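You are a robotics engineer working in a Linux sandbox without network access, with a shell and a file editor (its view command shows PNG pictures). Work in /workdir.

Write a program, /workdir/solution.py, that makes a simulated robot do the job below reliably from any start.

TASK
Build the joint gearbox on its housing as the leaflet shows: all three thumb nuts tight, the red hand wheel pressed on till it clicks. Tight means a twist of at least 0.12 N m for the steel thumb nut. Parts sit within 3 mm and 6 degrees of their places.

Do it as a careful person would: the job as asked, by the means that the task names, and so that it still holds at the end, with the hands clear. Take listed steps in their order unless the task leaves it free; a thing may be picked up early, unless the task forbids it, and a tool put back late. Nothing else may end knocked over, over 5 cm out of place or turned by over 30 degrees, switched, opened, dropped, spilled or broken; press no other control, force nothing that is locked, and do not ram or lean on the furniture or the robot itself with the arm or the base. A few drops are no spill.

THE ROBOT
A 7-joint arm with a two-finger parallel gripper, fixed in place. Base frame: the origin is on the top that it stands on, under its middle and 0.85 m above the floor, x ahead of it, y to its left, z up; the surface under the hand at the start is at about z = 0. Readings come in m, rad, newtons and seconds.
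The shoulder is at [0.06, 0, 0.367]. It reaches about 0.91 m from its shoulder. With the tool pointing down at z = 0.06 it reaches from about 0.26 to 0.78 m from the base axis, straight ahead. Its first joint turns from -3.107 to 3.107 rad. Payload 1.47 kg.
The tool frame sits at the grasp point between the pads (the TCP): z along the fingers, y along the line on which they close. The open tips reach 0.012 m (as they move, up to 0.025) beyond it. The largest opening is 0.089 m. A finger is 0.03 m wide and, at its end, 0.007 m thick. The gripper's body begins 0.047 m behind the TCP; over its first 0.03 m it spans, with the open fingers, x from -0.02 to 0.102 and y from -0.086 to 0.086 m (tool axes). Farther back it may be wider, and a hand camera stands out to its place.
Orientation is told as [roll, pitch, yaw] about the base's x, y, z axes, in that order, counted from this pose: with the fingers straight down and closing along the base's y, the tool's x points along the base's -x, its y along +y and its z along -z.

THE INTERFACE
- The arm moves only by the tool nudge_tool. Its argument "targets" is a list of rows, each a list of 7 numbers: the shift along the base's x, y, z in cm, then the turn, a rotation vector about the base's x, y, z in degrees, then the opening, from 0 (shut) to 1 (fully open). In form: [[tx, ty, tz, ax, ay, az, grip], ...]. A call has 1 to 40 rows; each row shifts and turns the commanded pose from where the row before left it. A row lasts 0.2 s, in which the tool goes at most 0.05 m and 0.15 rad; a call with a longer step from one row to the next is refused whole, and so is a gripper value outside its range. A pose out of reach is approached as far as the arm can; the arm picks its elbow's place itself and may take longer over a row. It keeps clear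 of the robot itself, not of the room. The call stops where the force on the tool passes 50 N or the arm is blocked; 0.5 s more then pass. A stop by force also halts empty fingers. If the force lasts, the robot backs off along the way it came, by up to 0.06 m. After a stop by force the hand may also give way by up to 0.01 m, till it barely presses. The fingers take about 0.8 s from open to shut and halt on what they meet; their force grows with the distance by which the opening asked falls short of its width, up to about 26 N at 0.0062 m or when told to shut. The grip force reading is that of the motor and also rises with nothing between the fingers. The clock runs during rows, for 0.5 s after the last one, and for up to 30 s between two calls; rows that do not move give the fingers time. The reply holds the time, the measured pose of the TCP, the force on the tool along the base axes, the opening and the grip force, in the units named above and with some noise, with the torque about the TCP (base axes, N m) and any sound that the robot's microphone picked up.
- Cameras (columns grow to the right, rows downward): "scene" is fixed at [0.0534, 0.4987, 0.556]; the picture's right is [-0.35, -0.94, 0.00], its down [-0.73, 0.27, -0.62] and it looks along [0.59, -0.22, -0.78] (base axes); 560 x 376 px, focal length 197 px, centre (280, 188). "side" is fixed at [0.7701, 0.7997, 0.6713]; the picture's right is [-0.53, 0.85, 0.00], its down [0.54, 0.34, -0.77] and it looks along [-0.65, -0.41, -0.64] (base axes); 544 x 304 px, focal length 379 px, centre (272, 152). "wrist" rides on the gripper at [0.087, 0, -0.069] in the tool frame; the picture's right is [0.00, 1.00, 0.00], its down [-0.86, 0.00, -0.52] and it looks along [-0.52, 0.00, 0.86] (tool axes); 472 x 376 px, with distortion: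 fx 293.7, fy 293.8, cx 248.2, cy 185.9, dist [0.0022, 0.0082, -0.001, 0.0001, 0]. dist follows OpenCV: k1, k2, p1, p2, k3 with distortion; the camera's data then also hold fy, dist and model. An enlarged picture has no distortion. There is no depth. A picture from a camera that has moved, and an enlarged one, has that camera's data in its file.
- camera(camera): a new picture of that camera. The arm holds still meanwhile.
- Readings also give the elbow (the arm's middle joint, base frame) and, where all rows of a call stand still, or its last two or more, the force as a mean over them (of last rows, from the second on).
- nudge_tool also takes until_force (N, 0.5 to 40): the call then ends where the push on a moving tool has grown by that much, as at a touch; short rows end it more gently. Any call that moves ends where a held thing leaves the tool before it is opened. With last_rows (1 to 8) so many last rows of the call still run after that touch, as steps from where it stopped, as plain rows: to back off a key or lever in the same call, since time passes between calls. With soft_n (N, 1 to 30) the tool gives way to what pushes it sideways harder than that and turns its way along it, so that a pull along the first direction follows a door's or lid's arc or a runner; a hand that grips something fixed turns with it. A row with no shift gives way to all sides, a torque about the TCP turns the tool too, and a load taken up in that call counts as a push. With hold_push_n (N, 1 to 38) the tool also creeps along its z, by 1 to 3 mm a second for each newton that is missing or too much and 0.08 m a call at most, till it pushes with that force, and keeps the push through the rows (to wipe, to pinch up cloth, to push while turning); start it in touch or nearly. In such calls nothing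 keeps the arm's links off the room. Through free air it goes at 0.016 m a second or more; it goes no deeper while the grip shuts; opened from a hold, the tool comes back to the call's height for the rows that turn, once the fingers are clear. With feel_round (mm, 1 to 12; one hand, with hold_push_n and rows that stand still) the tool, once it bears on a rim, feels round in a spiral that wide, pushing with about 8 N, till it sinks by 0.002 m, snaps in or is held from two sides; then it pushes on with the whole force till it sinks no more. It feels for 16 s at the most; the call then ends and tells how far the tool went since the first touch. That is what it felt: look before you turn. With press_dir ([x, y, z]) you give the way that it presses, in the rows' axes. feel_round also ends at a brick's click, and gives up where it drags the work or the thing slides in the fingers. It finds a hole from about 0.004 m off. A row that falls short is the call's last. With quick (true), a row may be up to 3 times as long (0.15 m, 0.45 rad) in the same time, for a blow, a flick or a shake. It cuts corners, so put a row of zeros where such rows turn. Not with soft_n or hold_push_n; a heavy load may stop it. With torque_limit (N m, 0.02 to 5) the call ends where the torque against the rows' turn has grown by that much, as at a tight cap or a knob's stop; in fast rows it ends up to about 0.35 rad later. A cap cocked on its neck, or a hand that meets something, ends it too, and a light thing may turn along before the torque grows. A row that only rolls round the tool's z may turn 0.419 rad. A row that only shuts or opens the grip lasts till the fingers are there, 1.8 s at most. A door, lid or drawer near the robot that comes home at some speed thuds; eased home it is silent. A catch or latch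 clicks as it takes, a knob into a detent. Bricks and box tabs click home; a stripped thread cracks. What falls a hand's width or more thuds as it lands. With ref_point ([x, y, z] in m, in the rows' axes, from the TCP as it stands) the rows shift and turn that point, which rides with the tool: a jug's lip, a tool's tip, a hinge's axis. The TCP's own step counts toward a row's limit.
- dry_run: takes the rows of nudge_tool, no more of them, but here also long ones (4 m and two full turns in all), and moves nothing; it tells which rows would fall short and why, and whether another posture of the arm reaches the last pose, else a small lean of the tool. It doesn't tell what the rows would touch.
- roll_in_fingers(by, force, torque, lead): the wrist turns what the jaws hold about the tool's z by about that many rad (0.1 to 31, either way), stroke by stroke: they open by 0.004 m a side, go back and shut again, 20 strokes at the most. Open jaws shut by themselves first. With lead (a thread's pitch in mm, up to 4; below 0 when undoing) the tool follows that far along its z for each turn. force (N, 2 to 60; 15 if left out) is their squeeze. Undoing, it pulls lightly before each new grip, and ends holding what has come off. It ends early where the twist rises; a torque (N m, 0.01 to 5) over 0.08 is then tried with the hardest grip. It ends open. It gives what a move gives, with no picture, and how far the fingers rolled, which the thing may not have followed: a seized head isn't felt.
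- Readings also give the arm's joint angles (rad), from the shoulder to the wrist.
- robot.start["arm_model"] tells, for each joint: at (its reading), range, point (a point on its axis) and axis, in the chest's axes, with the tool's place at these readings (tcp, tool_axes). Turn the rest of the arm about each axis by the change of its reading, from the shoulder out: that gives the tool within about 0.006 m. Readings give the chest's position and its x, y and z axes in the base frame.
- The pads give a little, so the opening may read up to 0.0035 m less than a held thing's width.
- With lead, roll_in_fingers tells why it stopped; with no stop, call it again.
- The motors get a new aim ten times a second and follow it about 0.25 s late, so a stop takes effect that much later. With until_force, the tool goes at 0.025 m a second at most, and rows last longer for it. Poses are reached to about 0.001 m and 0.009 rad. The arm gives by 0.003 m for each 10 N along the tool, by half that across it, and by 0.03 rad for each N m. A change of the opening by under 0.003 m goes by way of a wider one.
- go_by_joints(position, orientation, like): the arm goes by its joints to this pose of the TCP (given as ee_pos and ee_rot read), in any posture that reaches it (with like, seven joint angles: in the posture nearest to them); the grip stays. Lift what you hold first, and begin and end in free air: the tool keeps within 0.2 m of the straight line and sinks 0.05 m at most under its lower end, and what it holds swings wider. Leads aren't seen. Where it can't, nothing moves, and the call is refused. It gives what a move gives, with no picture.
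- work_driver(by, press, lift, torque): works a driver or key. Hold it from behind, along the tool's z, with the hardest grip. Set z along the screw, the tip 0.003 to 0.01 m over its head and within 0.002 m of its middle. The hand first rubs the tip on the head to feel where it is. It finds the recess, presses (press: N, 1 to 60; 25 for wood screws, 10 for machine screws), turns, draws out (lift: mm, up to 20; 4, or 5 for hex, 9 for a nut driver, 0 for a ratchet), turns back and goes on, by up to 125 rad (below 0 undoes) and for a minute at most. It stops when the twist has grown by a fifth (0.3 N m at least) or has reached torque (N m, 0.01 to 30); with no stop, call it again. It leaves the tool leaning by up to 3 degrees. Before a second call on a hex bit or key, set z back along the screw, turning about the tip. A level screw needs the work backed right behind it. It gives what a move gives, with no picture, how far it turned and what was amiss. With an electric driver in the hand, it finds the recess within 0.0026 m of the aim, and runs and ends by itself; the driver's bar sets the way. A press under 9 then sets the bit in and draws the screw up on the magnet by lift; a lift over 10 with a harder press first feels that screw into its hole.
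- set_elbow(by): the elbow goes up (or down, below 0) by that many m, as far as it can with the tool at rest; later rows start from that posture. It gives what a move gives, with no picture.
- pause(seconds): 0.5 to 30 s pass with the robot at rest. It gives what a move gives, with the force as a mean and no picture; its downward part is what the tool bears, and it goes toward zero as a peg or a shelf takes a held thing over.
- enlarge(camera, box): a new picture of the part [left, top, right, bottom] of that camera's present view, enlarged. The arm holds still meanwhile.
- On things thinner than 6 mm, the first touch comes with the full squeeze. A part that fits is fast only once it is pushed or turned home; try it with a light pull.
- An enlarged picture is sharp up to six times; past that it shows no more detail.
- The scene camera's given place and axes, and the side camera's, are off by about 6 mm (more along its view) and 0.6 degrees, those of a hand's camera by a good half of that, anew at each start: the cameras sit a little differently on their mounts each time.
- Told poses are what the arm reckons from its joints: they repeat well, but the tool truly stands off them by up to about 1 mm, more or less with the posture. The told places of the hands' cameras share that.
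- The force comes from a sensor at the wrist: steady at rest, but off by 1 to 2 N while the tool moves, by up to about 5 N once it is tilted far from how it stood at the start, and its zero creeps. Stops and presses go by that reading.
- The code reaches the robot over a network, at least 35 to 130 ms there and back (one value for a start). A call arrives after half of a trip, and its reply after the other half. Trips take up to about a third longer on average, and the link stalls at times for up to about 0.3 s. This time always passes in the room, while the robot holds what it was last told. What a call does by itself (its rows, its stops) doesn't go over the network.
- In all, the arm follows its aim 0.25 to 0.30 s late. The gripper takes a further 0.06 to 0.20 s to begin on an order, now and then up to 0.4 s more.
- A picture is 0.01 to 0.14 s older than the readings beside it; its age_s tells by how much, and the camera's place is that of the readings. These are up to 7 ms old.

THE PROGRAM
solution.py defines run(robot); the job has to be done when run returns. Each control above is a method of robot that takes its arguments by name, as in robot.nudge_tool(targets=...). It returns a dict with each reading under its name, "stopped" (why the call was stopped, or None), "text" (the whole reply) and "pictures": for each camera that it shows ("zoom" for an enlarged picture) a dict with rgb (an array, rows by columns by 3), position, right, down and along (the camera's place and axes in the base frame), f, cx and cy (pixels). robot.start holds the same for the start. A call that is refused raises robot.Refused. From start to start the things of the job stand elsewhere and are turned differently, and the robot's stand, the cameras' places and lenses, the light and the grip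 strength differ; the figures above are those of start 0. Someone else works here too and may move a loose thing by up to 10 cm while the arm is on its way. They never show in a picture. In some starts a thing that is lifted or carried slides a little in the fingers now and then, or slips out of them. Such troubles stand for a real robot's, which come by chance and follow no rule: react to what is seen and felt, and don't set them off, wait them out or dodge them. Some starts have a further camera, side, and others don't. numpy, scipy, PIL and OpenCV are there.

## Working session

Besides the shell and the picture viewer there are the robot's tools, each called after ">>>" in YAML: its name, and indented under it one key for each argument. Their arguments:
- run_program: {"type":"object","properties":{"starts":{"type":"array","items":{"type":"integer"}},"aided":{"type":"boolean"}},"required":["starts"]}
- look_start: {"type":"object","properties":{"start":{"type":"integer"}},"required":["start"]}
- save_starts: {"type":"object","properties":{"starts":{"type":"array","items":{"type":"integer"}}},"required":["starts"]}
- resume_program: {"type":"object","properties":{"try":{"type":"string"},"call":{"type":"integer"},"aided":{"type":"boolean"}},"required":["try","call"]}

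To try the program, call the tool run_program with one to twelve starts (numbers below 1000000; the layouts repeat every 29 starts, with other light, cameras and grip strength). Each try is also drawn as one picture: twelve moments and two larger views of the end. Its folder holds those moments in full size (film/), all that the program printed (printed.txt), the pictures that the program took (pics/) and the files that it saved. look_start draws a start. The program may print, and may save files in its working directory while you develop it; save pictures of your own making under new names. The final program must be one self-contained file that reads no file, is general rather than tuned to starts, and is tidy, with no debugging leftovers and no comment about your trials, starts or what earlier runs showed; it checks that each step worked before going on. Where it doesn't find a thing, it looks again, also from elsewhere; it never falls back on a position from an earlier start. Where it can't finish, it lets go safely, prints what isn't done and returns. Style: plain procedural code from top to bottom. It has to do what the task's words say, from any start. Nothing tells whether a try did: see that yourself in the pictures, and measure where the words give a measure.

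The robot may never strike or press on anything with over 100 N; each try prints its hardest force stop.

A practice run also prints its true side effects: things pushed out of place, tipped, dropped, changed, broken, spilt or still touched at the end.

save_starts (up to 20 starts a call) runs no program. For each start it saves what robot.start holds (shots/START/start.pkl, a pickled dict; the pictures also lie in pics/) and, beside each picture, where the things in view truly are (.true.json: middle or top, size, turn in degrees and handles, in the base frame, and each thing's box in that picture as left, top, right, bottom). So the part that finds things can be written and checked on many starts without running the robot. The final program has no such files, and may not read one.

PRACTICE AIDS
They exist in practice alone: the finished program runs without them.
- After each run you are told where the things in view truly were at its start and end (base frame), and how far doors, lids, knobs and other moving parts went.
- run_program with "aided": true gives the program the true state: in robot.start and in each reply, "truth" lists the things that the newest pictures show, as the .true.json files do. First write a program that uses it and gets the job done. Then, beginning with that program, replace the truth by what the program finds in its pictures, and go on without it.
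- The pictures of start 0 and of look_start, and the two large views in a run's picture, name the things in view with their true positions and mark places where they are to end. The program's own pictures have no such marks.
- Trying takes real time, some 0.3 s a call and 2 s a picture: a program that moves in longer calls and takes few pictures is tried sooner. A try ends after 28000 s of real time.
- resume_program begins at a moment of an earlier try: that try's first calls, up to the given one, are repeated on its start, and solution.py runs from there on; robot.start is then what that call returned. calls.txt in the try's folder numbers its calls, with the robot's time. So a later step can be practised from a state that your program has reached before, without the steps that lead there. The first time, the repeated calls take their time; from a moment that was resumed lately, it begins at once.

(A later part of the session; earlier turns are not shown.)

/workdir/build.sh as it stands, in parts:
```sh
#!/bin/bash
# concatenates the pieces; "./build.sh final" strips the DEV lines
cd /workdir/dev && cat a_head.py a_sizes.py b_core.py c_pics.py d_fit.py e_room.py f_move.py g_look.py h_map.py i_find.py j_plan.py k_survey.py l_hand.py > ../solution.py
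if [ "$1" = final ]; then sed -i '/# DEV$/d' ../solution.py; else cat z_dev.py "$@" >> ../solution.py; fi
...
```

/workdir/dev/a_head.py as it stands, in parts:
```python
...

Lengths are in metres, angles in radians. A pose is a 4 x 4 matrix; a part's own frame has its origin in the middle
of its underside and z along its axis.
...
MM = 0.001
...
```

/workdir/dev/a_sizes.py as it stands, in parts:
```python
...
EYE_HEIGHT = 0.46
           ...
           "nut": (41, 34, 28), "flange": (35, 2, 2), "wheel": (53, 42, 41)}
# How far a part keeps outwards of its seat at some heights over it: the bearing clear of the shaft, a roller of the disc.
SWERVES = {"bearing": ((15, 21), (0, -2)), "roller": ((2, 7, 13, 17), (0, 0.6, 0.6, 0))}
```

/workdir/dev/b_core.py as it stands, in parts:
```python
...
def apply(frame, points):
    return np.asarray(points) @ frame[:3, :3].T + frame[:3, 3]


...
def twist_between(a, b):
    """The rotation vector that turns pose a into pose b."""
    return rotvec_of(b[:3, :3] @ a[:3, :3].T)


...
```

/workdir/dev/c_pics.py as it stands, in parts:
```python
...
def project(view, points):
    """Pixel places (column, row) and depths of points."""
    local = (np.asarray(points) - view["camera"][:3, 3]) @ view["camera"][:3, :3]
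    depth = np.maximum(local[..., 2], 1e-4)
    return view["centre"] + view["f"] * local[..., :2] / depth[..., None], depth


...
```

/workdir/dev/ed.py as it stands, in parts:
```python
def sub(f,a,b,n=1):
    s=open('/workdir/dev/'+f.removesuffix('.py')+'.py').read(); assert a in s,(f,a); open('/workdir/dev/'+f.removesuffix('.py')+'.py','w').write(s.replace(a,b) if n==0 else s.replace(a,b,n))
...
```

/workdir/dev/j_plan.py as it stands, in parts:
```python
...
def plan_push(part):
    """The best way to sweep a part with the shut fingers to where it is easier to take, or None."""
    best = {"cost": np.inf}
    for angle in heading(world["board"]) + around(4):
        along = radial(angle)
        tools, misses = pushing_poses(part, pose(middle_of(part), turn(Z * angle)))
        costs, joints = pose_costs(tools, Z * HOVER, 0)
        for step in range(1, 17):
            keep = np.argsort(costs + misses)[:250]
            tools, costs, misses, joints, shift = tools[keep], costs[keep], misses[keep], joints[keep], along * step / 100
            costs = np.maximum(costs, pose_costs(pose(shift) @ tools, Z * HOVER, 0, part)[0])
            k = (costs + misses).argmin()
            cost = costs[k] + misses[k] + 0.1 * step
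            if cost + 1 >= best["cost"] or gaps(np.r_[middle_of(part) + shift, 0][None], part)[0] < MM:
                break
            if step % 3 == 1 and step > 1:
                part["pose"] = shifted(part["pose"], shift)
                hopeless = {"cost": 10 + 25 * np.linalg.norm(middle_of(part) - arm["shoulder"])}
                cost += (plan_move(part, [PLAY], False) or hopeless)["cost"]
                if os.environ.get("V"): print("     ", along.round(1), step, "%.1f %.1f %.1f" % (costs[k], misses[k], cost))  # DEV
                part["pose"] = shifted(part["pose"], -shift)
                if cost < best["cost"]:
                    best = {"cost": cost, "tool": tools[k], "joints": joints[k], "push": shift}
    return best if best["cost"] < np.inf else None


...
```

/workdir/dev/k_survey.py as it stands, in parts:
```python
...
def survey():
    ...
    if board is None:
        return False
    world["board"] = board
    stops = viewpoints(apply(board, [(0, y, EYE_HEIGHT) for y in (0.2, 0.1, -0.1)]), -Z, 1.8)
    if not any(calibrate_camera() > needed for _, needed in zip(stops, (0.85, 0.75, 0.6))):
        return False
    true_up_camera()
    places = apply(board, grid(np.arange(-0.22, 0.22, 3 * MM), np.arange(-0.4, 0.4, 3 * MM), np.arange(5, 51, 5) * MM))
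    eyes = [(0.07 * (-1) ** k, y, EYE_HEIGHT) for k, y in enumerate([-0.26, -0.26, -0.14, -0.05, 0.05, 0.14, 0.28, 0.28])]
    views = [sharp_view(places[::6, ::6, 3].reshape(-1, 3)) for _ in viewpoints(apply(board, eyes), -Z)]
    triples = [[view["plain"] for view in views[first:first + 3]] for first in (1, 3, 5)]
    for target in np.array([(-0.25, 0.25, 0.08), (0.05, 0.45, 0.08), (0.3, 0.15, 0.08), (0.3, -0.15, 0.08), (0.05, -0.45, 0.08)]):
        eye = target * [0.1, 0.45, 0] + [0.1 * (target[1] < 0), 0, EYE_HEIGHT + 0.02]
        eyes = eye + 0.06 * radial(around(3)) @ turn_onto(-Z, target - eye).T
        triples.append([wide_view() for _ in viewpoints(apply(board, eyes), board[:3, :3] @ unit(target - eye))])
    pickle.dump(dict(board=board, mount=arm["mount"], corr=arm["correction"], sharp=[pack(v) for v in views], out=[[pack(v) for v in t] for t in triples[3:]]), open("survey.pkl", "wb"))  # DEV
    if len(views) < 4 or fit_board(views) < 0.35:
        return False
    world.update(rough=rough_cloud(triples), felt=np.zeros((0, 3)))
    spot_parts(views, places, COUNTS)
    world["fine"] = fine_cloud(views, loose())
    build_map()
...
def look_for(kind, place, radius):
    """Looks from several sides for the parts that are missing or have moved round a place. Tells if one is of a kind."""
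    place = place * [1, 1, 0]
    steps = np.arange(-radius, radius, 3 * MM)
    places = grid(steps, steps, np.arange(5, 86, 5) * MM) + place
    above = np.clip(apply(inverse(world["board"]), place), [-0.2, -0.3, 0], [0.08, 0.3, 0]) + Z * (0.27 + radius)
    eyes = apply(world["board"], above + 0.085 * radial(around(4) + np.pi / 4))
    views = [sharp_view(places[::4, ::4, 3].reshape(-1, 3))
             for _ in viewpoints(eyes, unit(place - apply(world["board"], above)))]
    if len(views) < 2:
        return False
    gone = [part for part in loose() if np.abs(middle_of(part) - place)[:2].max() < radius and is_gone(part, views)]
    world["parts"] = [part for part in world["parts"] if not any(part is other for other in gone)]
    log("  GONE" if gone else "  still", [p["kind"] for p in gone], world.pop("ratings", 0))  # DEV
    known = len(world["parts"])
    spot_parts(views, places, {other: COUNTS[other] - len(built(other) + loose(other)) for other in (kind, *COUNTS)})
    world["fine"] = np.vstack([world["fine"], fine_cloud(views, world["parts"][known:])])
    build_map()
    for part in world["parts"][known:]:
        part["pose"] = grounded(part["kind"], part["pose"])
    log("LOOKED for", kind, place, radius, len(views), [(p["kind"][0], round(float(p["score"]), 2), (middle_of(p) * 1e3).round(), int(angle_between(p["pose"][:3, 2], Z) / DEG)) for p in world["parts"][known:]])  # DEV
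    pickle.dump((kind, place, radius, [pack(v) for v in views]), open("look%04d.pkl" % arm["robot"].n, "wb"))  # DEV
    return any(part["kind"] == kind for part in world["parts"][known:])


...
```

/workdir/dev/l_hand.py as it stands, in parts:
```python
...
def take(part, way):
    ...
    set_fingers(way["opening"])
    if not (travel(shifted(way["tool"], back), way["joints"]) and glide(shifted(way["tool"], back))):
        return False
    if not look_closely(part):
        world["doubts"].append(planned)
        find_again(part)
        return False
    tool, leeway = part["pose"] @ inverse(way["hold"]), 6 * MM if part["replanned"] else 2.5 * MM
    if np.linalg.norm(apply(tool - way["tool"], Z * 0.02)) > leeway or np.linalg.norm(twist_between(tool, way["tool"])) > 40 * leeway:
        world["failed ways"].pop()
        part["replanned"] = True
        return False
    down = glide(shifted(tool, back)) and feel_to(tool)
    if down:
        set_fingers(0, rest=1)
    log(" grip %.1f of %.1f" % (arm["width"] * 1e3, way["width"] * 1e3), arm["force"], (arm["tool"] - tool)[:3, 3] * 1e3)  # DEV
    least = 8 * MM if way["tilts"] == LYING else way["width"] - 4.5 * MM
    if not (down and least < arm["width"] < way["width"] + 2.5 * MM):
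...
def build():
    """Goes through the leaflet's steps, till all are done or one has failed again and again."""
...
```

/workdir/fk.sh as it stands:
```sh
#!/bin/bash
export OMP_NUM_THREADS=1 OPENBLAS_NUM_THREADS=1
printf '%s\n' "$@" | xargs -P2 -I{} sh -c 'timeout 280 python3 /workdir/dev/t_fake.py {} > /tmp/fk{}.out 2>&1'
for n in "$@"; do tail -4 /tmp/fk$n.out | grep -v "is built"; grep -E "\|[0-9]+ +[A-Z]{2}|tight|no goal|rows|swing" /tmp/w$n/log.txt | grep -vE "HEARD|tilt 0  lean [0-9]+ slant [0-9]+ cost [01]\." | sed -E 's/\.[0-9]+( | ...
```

```bash
cd /workdir && grep -v "# DEV" dev/i_find.py | sed -n 1,262p
```

```text
# ---------------------------------------------------------------- finding the parts

def height_of(kind):
    return SHAPES[kind]["rounds"][:, 4].max()


def radius_of(kind):
    return SHAPES[kind]["rounds"][:, 2].max()


def middle_of(part):
    return apply(part["pose"], Z * height_of(part["kind"]) / 2)


def edges_for(kind, covers=()):
    """The function that tells which edges of a kind of thing show in a view, past the parts that may cover it."""
    def edges_of(frame, view):
        eye = view["camera"][:3, 3]
        edges = outline(SHAPES[kind], apply(inverse(frame), eye))
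        for part in covers:
            local = inverse(part["pose"])
            edges = edges[~behind_rounds(solid_of(part["kind"]), apply(local @ frame, edges[:, :3]), apply(local, eye))]
        return edges[shows(view, apply(frame, edges[:, :3]))]
    return edges_of


def cut_out(view, kind, place):
    """The piece of a view round a part, at half a millimetre a pixel, with the pixels that have the part's colour."""
    pixel, depth = project(view, place)
    scale = depth / (0.5 * MM * view["f"])
    half = int((2.4 * radius_of(kind) + height_of(kind) + 0.02) / MM)
    rgb = cv2.GaussianBlur(view["rgb"], (0, 0), 0.4 / scale) if scale < 0.7 else view["rgb"]
    rgb = cv2.warpAffine(rgb, np.column_stack([np.eye(2) * scale, half - pixel * scale]), (2 * half, 2 * half), None,
                         cv2.INTER_CUBIC, cv2.BORDER_REPLICATE)
    piece = {"rgb": rgb, "centre": (view["centre"] - pixel) * scale + half, "f": view["f"] * scale,
             "camera": view["camera"], "tool": view["tool"], "width": view["width"]}
    piece["match"] = cv2.morphologyEx(colour_match(piece, kind, 0.5 * MM), cv2.MORPH_CLOSE, np.ones((5, 5)))
    pixels = grid(np.arange(2 * half), np.arange(2 * half))[..., ::-1]
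    piece["hidden"] = (level_under(on_level(piece, pixels, BOARD_TOP)) > place[2]) * (1 - piece["match"])
    return piece


def colour_match(view, kind, pixel):
    """For each pixel, of so many metres, how much it looks like a kind of part (0 to 1)."""
    colours = cv2.GaussianBlur(log_colours(view["rgb"]), (0, 0), 0.6)
    red, yellow = np.moveaxis(-np.diff(colours - world["wood"]) + WOOD_TINT, 2, 0).astype(np.float32)
    light = colours.mean(2)
    if kind in ("shaft", "wheel"):
        terms = [(red - yellow - 0.25) / 0.2, (red - 0.3) / 0.15]
    elif kind == "disc":
        terms = [(-0.2 - red - yellow) / 0.3]
    elif kind == "flange":
        terms = [(yellow - 2 * np.abs(red) - 0.2) / 0.3]
    elif kind == "roller":
        terms = [(yellow - 0.4) / 0.2, (0.7 - red) / 0.2]
    elif kind == "ring":
        terms = [(0.35 - np.abs(red) - np.abs(yellow)) / 0.15, (light - 4.2) / 0.4]
    elif kind == "nut":
        size = int(0.03 / pixel) | 1
        lit = cv2.morphologyEx(light, cv2.MORPH_CLOSE, np.ones((size, size), np.uint8))
        dark = cv2.erode(cv2.blur(light, (size // 3, size // 3)), np.ones((size, size), np.uint8))
        terms = [(lit - light - 0.3) / 0.3, ((lit - light) / np.maximum(lit - dark, 0.1) - 0.5) / 0.15,
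                 (0.75 - np.abs(red) - np.abs(yellow)) / 0.2]
    else:
        terms = [np.sqrt(np.abs(cv2.cornerMinEigenVal(light, 11))) / 0.1,
                 (0.65 - cv2.dilate(np.abs(red) + np.abs(yellow), np.ones((3, 3)))) / 0.2]
    return np.clip(np.min(terms, 0), 0, 1).astype(np.float32)


def likely_places(kind, views, places, seen):
    """The places of a grid where all views show a blob of a part's colour and size, the likeliest first."""
    votes = np.zeros(seen.shape[1:])
    for view, visible in zip(views, seen):
        pixel = view["camera"][2, 3] / view["f"]
        match, spread = colour_match(view, kind, pixel), max(0.6 * radius_of(kind), 0.21 * height_of(kind)) / pixel
        away = np.linalg.norm(grid(*[np.arange(-int(3 * spread), int(3 * spread) + 1)] * 2), axis=-1) / spread
        blob = np.abs(away - 1.35) < 0.3 if kind == "ring" else np.exp(-away ** 2 / 2)
        blobs = cv2.filter2D(match, -1, blob / blob.sum() - (away < 3) / (away < 3).sum())
        votes += visible * sample(blobs, project(view, places.reshape(len(places), -1, 3))[0]).reshape(votes.shape)
    votes *= (seen.sum(0) >= 2) / (seen.sum(0) + 0.5)
    peaks = (votes == ndimage.maximum_filter(votes, (5, 5, 9))) & (votes > 0.04)
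    return places[peaks][np.argsort(-votes[peaks])]


def edge_field(view):
    """The directions of a view's edges, as vectors of twice their angle, smeared over a few pixels."""
    down, right = np.gradient(np.sqrt(cv2.GaussianBlur(view["rgb"].astype(np.float32), (0, 0), 0.8) + 4), axis=(0, 1))
    field = np.stack([(right ** 2 - down ** 2).sum(2), (2 * right * down).sum(2)], -1)
    return cv2.GaussianBlur(field / ((right ** 2 + down ** 2).sum(2, keepdims=True) + 0.15), (0, 0), 1.8)


def silhouette(view, kind, frame):
    mask = np.zeros(view["rgb"].shape[:2], np.float32)
    for x, y, radius, *ends in SHAPES[kind]["rounds"]:
        rims = np.vstack([radius * radial(around(20)) + [x, y, z] for z in ends])
        cv2.fillConvexPoly(mask, cv2.convexHull((16 * project(view, apply(frame, rims))[0]).astype(np.int32)), 1, shift=4)
    return mask


def colour_overlap(kind, frame, views):
    """How well a part's silhouettes and the patches of its colour cover each other (0 to 1)."""
    shares = []
    for view in views:
        mask = silhouette(view, kind, frame) * (1 - view["hidden"])
        near = view["match"] * cv2.dilate(mask, np.ones((15, 15)))
        shares.append((near * mask).sum() / (np.maximum(near, mask).sum() + 1))
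    return float(np.mean(shares))


def seal_shows(frame, views):
    """How much of a bearing's seal shows darker than the races on both sides of it (0 to 1)."""
    shares, weights = [], []
    for view in views:
        eye = apply(inverse(frame), view["camera"][:3, 3])
        rings = np.array([radius * radial(around(24)) + Z * 12 * (eye[2] > 0) for radius in (11.1, 13.2, 15.2)]) * MM
        inner, seal, outer = sample(log_colours(view["rgb"]).mean(2), project(view, apply(frame, rings))[0])
        shares.append(np.clip((np.minimum(inner, outer) - seal) / 0.15, 0, 1).mean())
        weights.append(unit(eye)[2] ** 2)
    return np.dot(shares, weights) / (np.sum(weights) + 0.03)


def rough_poses(kind, place, views, turns):
    """For each turn of a part, the pose near a place that suits the views best; the best of them first."""
    steps = np.arange(-6.5, 6.6, 1.3) * MM if kind in ("roller", "nut") else np.arange(-12, 12.1, 1.5) * MM
    sight = np.mean([unit(view["camera"][:3, 3] - place) for view in views], 0)
    fields, edges_of, rims, ranked = [edge_field(view) for view in views], edges_for(kind), rim_points(kind), []
    ground = FLOOR_TOP * (np.hypot(*(place - world["housing"][:3, 3])[:2]) < FLOOR_RADIUS)
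    for axes in turns:
        frame = pose(place, axes) @ pose(-Z * height_of(kind) / 2)
        lowest = apply(frame, rims)[:, 2].min()
        shifts = grid(steps, steps, np.array([ground, BOARD_TOP, max(lowest, 0)]) - lowest).reshape(-1, 3)
        shifts = shifts @ [X, Y, sight / sight[2]]
        edges, colour, count = np.zeros(len(shifts)), np.zeros(len(shifts)), 1
        for view, field in zip(views, fields):
            _, pixels, normals, _ = edge_pixels(view, frame, edges_of(frame, view))
            moved = project(view, place + shifts)[0] - project(view, place)[0]
            if len(pixels):
                doubled = np.column_stack([normals[:, 0] ** 2 - normals[:, 1] ** 2, 2 * normals.prod(1)])
                edges += (sample(field, pixels + moved[:, None]) * doubled).sum(2).clip(0).sum(1)
                count += len(pixels)
            if kind not in GREY:
                mask = silhouette(view, kind, frame)
                shared = cv2.matchTemplate(np.pad(view["match"] + 0.4 * view["hidden"], 40), mask, cv2.TM_CCORR)
                colour += 2 * sample(shared, moved[None] + 40)[0] / (mask.sum() + view["match"].sum() + 1)
        scores = edges / count + colour / len(views)
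        ranked.append((scores.max(), shifted(frame, shifts[scores.argmax()])))
    return [frame for _, frame in sorted(ranked, key=lambda entry: -entry[0])]


def best_spin(kind, frame, views, slack):
    """Fits a part at several turns about its axis and keeps the best."""
    spins = np.arange(8) * REPEATS[kind] / 8 if kind in REPEATS else [0]
    return max((fit(edges_for(kind), frame @ spun(spin), views, np.array([2.5, 1.5, 1, 0.7]) * MM, slack,
                    frame[:3, :3], Z * height_of(kind) / 2) for spin in spins), key=lambda entry: entry[1])


def level_under(point):
    return BOARD_TOP * (np.abs(apply(inverse(world["board"]), point)[..., :2]) < BOARD_HALF).all(-1)


def flipped(kind, frame):
    """A part's pose with the faces of its widest round swapped."""
    return frame @ pose(Z * SHAPES[kind]["rounds"][-1, 3:].sum(), turn(X * np.pi))


def right_way_round(kind, frame, views):
    """A pose or the flipped one, by the face on which the wheel's bore or a nut's collar shows."""
    def evidence(frame):
        count = sum(len(edges_for(kind)(frame, view)) for view in views)
        return (fit(edges_for(kind), frame, views, [0.7 * MM], [1e-6] * 6)[1] - 0.4) * count

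    other = flipped(kind, frame)
    return other if evidence(other) > evidence(frame) + 3 else frame


def cut_outs(views, kind, place):
    return [cut_out(view, kind, place) for view in views if shows(view, place[None], 20)[0]][:6]


def rating(kind, frame, views, score):
    """How well a part fits some cut-outs, by the score of its edges and by its colour."""
    if kind == "ring":
        return score
    return (score + (seal_shows(frame, views) if kind == "bearing" else colour_overlap(kind, frame, views))) / 2


def is_gone(part, views):
    """Whether the views show that a part is no longer where it was."""
    kind = part["kind"]
    views = [view for view in cut_outs(views, kind, middle_of(part)) if not out_of_sight(part, view["tool"][None])[0]]
    if len(views) < 2:
        return False
    frame, score = fit(edges_for(kind), part["pose"], views, np.array([2, 1, 1]) * MM, [MM] * 3 + [1e-5] * 3)
    return rating(kind, frame, views, score) < 0.38


def identify(kind, place, views):
    """The pose of a part near a place and how well it fits; a part that all but stands level is taken to do so."""
    views = cut_outs(views, kind, place)
    if len(views) < 2:
        return np.eye(4), 0.0

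    def afloat(frame):
        rims = apply(frame, rim_points(kind))
        return abs(min(gap_to_ground(rims).min(),
                       *(gap_to_part(other, rims).min() for other in world["fixed"] + world["parts"])))

    def rated(frame, score):
        return frame, rating(kind, frame, views, score) - 25 * max(0, afloat(frame) - 2.5 * MM)

    half, loose = Z * height_of(kind) / 2, [0.01] * 3 + [0.5] * 3
    spins = turn(np.outer(around(4 if kind == "shaft" else 1), Z))
    frame, score = rated(*best_spin(kind, rough_poses(kind, place, views, spins)[0], views, LEVEL))
    if score < 0.78 and (score > 0.15 or kind == "shaft") or kind in FLAT:
        most = 30 if kind in FLAT else 90 if kind in TWO_FACED else 180
        roughs = []
        for tilt in np.arange(15, most + 1, 15) * DEG:
            turns = [turn(side * tilt) @ spin for side in radial(around(1 + int(22 * np.sin(tilt)))) for spin in spins]
            roughs += rough_poses(kind, place, views, turns)[:2]
        fits = [rated(*fit(edges_for(kind), rough, views, np.array([2.5, 2, 1.5, 1]) * MM, loose, pivot=half))
                for rough in roughs]
        leaning, rival = rated(*best_spin(kind, max(fits, key=lambda entry: entry[1])[0], views, loose))
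        if rival > score + 0.02 and angle_between(leaning[:3, 2], Z) > (3 if kind in FLAT else 8) * DEG:
            frame, score = leaning, rival
    if kind in TWO_FACED and frame[2, 2] < 0:
        frame = flipped(kind, frame)
    return right_way_round(kind, frame, views) if kind in ("wheel", "nut") and score > 0.4 else frame, score


def spot_parts(views, places, wanted):
    """Adds to the known parts those that the views show among a grid of places, up to the wanted counts."""
    plain = [view["plain"] for view in views]
    seen = np.array([shows(view, places[:, :, 3].reshape(-1, 3)).reshape(*places.shape[:2], 1) for view in plain])
    beside = np.abs(apply(inverse(world["board"]), places)[..., :2]).max(-1) > FLOOR_RADIUS
    seen = seen & (places[..., 2] > np.where(beside, level_under(places), FLOOR_TOP - 5 * MM if world["parts"] else 1))
    for kind, count in wanted.items():
        found = []
        spots = likely_places(kind, plain, places, seen) if count else np.zeros((0, 3))
        tall = other_things(world["rough"], max(2 * radius_of(kind), height_of(kind)) + 12 * MM, 8 * MM)
        spots = spots[cKDTree(tall[:, :2]).query(spots[:, :2])[0] > 6 * MM]
        rivals = world["parts"] if COUNTS[kind] > 1 else loose()  # the single parts go round the built ones
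        for part in rivals:
            spots = spots[gap_to_part(part, spots) > 3 * MM]
        for place in spots[:count + (14 if kind in TWO_FACED else 1 if kind in FLAT else 5)]:
            frame, score = identify(kind, place, views)
            score -= 0.12 * sum(distance(frame, doubt) < 0.01 for doubt in world["doubts"])
            score -= 0.15 * any(gap_to_part(part, place[None])[0] < 3 * MM for part in built())
            found.append({"kind": kind, "pose": frame, "score": score, **UNTOUCHED})
            if sum(part["score"] > 0.72 for part in found) >= count:
                break
        for part in sorted(found, key=lambda entry: -entry["score"]):
            apart = all(gap_to_part(other, middle_of(part)[None])[0] > 3 * MM for other in rivals)
            if count and apart and part["score"] > 0.4:
                world["parts"].append(part)
                count -= 1


def fit_board(views):
    """Sets the exact poses of the board and of the housing, whose x points to the stud on the plate's axis."""
    corners = np.column_stack([np.array([(1, 1), (-1, 1), (-1, -1), (1, -1)]) * BOARD_HALF, [BOARD_TOP] * 4])
```

```bash
cd /workdir && sed -n 1,12p dev/b_core.py; sed -n 8,32p dev/e_room.py; grep -n 'arm\["force"\]\|ratings\|log(\|snap(\|pickle\|os\.\|time\.' solution.py | grep -v "np.log("; grep -n "^# ---" solution.py; grep -n "  # " solution.py | cut -c1-200 | sed 's/^\([0-9]*\):.*  # /\1: /'
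```

```text
UNTOUCHED = {"built": False, "replanned": False, "missed": False, "detours": 0}  # the record of a newly found part

arm = {}    # the robot, its model and its latest readings
world = {}  # what has been seen: board, housing, loose parts, built parts, other things


# ---------------------------------------------------------------- geometry

def unit(v):
    return v / np.maximum(np.linalg.norm(v, axis=-1, keepdims=True), 1e-12)



def hand_boxes(width):
    """Boxes round what the hand camera sees of the hand, in the tool frame."""
    tip, half = fingertip(width) / MM, width / 2 / MM
    boxes = [[(-17, half - 0.5, tip - 20), (17, half + 9, tip + 1)], [(-17, half - 0.5, -60), (17, half + 16, tip - 15)],
             [(-17, 0, -90), (17, half + 45, tip - 38)]]
    return np.sort(np.vstack([boxes, np.array(boxes) * [1, -1, 1]]), axis=1) * MM


def hand_balls(width):
    """The hand as balls (x, y, z, radius) in the tool frame, with a margin on all but the fingers."""
    tip, half = fingertip(width) / MM, width / 2 / MM
    side = [(x, half + out, tip, 0) for x in np.linspace(15, -15, 9) for out in (0, 3.5, 7)]
    side += [(x, half + share * (7 + 0.48 * up), tip - up, 0) for up in (3, 6, 9, 12, 15, 18, 22, 27, 33)
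             for x in range(-16, 17, 4 if up in (9, 22) else 8) for share in ((0, 0.35, 0.7, 1) if abs(x) == 16 else (0, 1))]
    side += [(x, half + out, tip - up, 10) for x in (-7, 7) for out, up in ((11, 35), (11, 48), (24, 48), (28, 62))]
    side += [(0, (half + 28) * (1 - share) + 38 * share, (tip - 62) * (1 - share) - 100 * share, 19)
             for share in (0.15, 0.5, 0.85)]
    side += [(0, y, z, 25) for y in (9, 28) for z in (-67, -85)]
    side += [(x, 20, z, 30) for x in (-14, 14) for z in (-100, -125, -150)]
    side += [(x, 5, z, 18) for x in (60, 80, 96) for z in (-73, -90)]
    middle = [(-38, 0, -96, 26), (60, 0, -115, 26)] + [(0, 0, z, 50) for z in (-185, -215, -245, -275)]
    return np.vstack([side, np.array(side) * [1, -1, 1, 1], middle]) * MM

2052:    """Presses the wheel on with the shut fingers, harder each time. Tells whether it has clicked."""
103:# ---------------------------------------------------------------- geometry
181:# ---------------------------------------------------------------- kinematics
236:# ---------------------------------------------------------------- pictures
315:# ---------------------------------------------------------------- fitting outlines to pictures
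437:# ---------------------------------------------------------------- room for the arm
566:# ---------------------------------------------------------------- moving
713:# ---------------------------------------------------------------- taking pictures
820:# ---------------------------------------------------------------- mapping the other things
935:# ---------------------------------------------------------------- finding the parts
1213:# ---------------------------------------------------------------- where the parts go
1278:# ---------------------------------------------------------------- planning how to take and place a part
1553:# ---------------------------------------------------------------- looking round
1670:# ---------------------------------------------------------------- close looks
1835:# ---------------------------------------------------------------- handling a part
2067:# ---------------------------------------------------------------- the job
50: the others are round
54: the slack of a fit that keeps a part's axis as it is
55: how far the shaft's cam is off its axis
60: logarithms of red over green and of green over blue
83: the fingers open this much wider than the part
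84: the way on which the hand goes straight down and up
85: the most that the hand leans
87: degrees from which a part drops onto its face
88: the twist (N m) that a nut has to stand
97: the record of a newly found part
99: the robot, its model and its latest readings
100: what has been seen: board, housing, loose parts, built parts, other things
519: these two are known less well
923: of a tall, slim thing only a piece of the outline may show
1175: the single parts go round the built ones
1236: a little towards the disc, so that its legs clear the rims of the holes
1356: one of its legs had best face the hand camera
1540: The map errs on the safe side and the hand stops at a touch, so the mapped things may be taken to be smaller.
1694: their ends are chamfered
1827: the edges of bright red things count most
1919: if the part has slid, the fingers may touch down first
1962: its legs stand on the disc, unless they have found the holes
2144: it hangs on the disc's rim
```

```bash
cd /workdir && python3 - <<'E'
exec(open('dev/ed.py').read())
sub('a_sizes','# How far a part keeps outwards of its seat at some heights over it: the bearing clear of the shaft, a roller of the disc.','# How far a part keeps outwards at some heights over its seat: the bearing clear of the shaft, a roller of the disc.')
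sub('e_room','''tip + 1)], [(-17, half - 0.5, -60)''','''tip + 1)],
             [(-17, half - 0.5, -60)''')
sub('e_room','''else 8) for share in''','''else 8)
             for share in''')
sub('i_find','''        cv2.fillConvexPoly(mask, cv2.convexHull((16 * project(view, apply(frame, rims))[0]).astype(np.int32)), 1, shift=4)
''','''        hull = cv2.convexHull((16 * project(view, apply(frame, rims))[0]).astype(np.int32))
        cv2.fillConvexPoly(mask, hull, 1, shift=4)
''')
sub('i_find','half, loose = Z','half, slack = Z'); sub('i_find','* MM, loose, pivot','* MM, slack, pivot'); sub('i_find','[0], views, loose))','[0], views, slack))')
sub('j_plan','''            keep = np.argsort(costs + misses)[:250]
            tools, costs, misses, joints, shift = tools[keep], costs[keep], misses[keep], joints[keep], along * step / 100
''','''            keep, shift = np.argsort(costs + misses)[:250], along * step / 100
            tools, costs, misses, joints = tools[keep], costs[keep], misses[keep], joints[keep]
''')
sub('k_survey','''    eyes = [(0.07 * (-1) ** k, y, EYE_HEIGHT) for k, y in enumerate([-0.26, -0.26, -0.14, -0.05, 0.05, 0.14, 0.28, 0.28])]
''','''    eyes = [(0.07 * (-1) ** k, y, EYE_HEIGHT)
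            for k, y in enumerate([-0.26, -0.26, -0.14, -0.05, 0.05, 0.14, 0.28, 0.28])]
''')
sub('k_survey','''    for target in np.array([(-0.25, 0.25, 0.08), (0.05, 0.45, 0.08), (0.3, 0.15, 0.08), (0.3, -0.15, 0.08), (0.05, -0.45, 0.08)]):
        eye = target * [0.1, 0.45, 0] + [0.1 * (target[1] < 0), 0, EYE_HEIGHT + 0.02]
''','''    for x, y in ((-0.25, 0.25), (0.05, 0.45), (0.3, 0.15), (0.3, -0.15), (0.05, -0.45)):
        target, eye = np.array([(x, y, 0.08), (0.1 * x + 0.1 * (y < 0), 0.45 * y, EYE_HEIGHT + 0.02)])
''')
sub('k_survey','"""Looks from several sides for the parts that are missing or have moved round a place. Tells if one is of a kind."""','"""Looks from several sides for missing or moved parts round a place. Tells whether one of a kind was found."""')
sub('l_hand','''    if np.linalg.norm(apply(tool - way["tool"], Z * 0.02)) > leeway or np.linalg.norm(twist_between(tool, way["tool"])) > 40 * leeway:
''','''    if (np.linalg.norm(apply(tool - way["tool"], Z * 0.02)) > leeway
            or np.linalg.norm(twist_between(tool, way["tool"])) > 40 * leeway):
''')
sub('a_head','''Lengths are in metres''','''The hand camera first finds the board, the parts and the things round them. Then each part in turn is taken, measured
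in the fingers, put on by sight and feel, and inspected. A part that is lost on the way is looked for again.

Lengths are in metres''')
open('build.sh','w').write('''#!/bin/bash
# concatenates the pieces; "./build.sh final" strips the DEV lines
cd /workdir/dev && cat a_head.py a_sizes.py b_core.py c_pics.py d_fit.py e_room.py f_move.py g_look.py h_map.py i_find.py j_plan.py k_survey.py l_hand.py > ../solution.py
if [ "$1" = final ]; then sed -i '/# DEV$/d' ../solution.py
python3 -c "
import re
s=open('../solution.py').read()
s=re.sub(r'\\n+(# -----)',r'\\n\\n\\n\\1',s); s=re.sub(r'\\n{4,}',r'\\n\\n\\n',s)
open('../solution.py','w').write(s)"
else cat z_dev.py "$@" >> ../solution.py; fi
python3 -m py_compile ../solution.py
''')
E
./build.sh && ./fk.sh 43 2>&1 | tail -2; ./build.sh final; awk 'length>120' solution.py; grep -c DEV solution.py; sed -n 1,26p solution.py; sed -n '/^def find_board/,/^def grounded/p' solution.py; mkdir -p old/dev_017 && cp dev/*.py old/dev_017/
```

```text
231|25 ROLLER [ 74 330 10. ] tilt 0 lean 22 slant 22 cost 6.4
269|27 NUT [-49 326 7. ] tilt 0 lean 15 slant 15 cost 2.4
0
"""Builds the joint gearbox on its housing, in the order of the leaflet.

The hand camera first finds the board, the parts and the things round them. Then each part in turn is taken, measured
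in the fingers, put on by sight and feel, and inspected. A part that is lost on the way is looked for again.

Lengths are in metres, angles in radians. A pose is a 4 x 4 matrix; a part's own frame has its origin in the middle
of its underside and z along its axis.
"""
from functools import lru_cache, reduce

import cv2
import numpy as np
from scipy import ndimage
from scipy.spatial import cKDTree
from scipy.spatial.transform import Rotation

MM = 0.001
DEG = np.pi / 180
X, Y, Z = np.eye(3)
TOOL_DOWN = np.diag([-1.0, 1.0, -1.0])
FULL_OPENING = 88.9 * MM

# A shape is made of rounds (x, y, radius, bottom, top); mouths (x, y, radius, height) are the rims on their faces.
# Grips (distance from the axis, width, bottom, top) are the places where the fingers may close on it.
# Where the hole in a shape matters, its solid is given by small rounds.
CIRCLE = np.array([(np.cos(k * 10 * DEG), np.sin(k * 10 * DEG)) for k in range(36)])
def find_board():
    """The rough pose of the board, or None. The hand looks where the fixed cameras suggest, then round about."""
    robot = arm["robot"]
    guesses = [spot_board(as_view(robot.camera(camera=name)["pictures"][name]))
               for name in robot.start["pictures"] if name != "wrist"]
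    places = [board[:3, 3] for _, board in sorted(guesses, key=lambda entry: -entry[0])]
    for place in places + list(0.45 * radial(np.array([45, 0, -45]) * DEG)):
        for needed in (0.35, 0.5):
            spotted = [spot_board(wide_view()) for _ in viewpoints([place + Z * EYE_HEIGHT], -Z, 1.8)]
            if not spotted or spotted[0][0] < needed:
                break
            score, board = spotted[0]
            if score > 0.5 and np.linalg.norm(board[:3, 3] - place) < 0.1:
                return board @ spun(np.pi * (board[:3, 0] @ board[:3, 3] < 0))
            place = board[:3, 3]
    return None


def survey():
    """Finds the board, the housing, the parts and the things round them. Tells whether the board was found."""
    world.update(board=np.eye(4), map=np.eye(4), fixed=[], parts=[],
                 free=np.broadcast_to(np.arange(MAP_CELLS[2]) * MAP_CELL - UNSEEN_HEIGHT, (1, 1, MAP_CELLS[2])))
    glide(shifted(arm["tool"], Z * max(0, UNSEEN_HEIGHT + 0.08 - arm["tool"][2, 3])))
    if abs(arm["joints"][2]) > 0.5:
        raise_elbow()
    board = find_board()
    if board is None:
        return False
    world["board"] = board
    stops = viewpoints(apply(board, [(0, y, EYE_HEIGHT) for y in (0.2, 0.1, -0.1)]), -Z, 1.8)
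    if not any(calibrate_camera() > needed for _, needed in zip(stops, (0.85, 0.75, 0.6))):
        return False
    true_up_camera()
    places = apply(board, grid(np.arange(-0.22, 0.22, 3 * MM), np.arange(-0.4, 0.4, 3 * MM), np.arange(5, 51, 5) * MM))
    eyes = [(0.07 * (-1) ** k, y, EYE_HEIGHT)
            for k, y in enumerate([-0.26, -0.26, -0.14, -0.05, 0.05, 0.14, 0.28, 0.28])]
    views = [sharp_view(places[::6, ::6, 3].reshape(-1, 3)) for _ in viewpoints(apply(board, eyes), -Z)]
    triples = [[view["plain"] for view in views[first:first + 3]] for first in (1, 3, 5)]
    for x, y in ((-0.25, 0.25), (0.05, 0.45), (0.3, 0.15), (0.3, -0.15), (0.05, -0.45)):
        target, eye = np.array([(x, y, 0.08), (0.1 * x + 0.1 * (y < 0), 0.45 * y, EYE_HEIGHT + 0.02)])
        eyes = eye + 0.06 * radial(around(3)) @ turn_onto(-Z, target - eye).T
        triples.append([wide_view() for _ in viewpoints(apply(board, eyes), board[:3, :3] @ unit(target - eye))])
    if len(views) < 4 or fit_board(views) < 0.35:
        return False
    world.update(rough=rough_cloud(triples), felt=np.zeros((0, 3)))
    spot_parts(views, places, COUNTS)
    world["fine"] = fine_cloud(views, loose())
    build_map()
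    for part in world["parts"]:
        part["pose"] = grounded(part["kind"], part["pose"])
    return True


def grounded(kind, frame):
```

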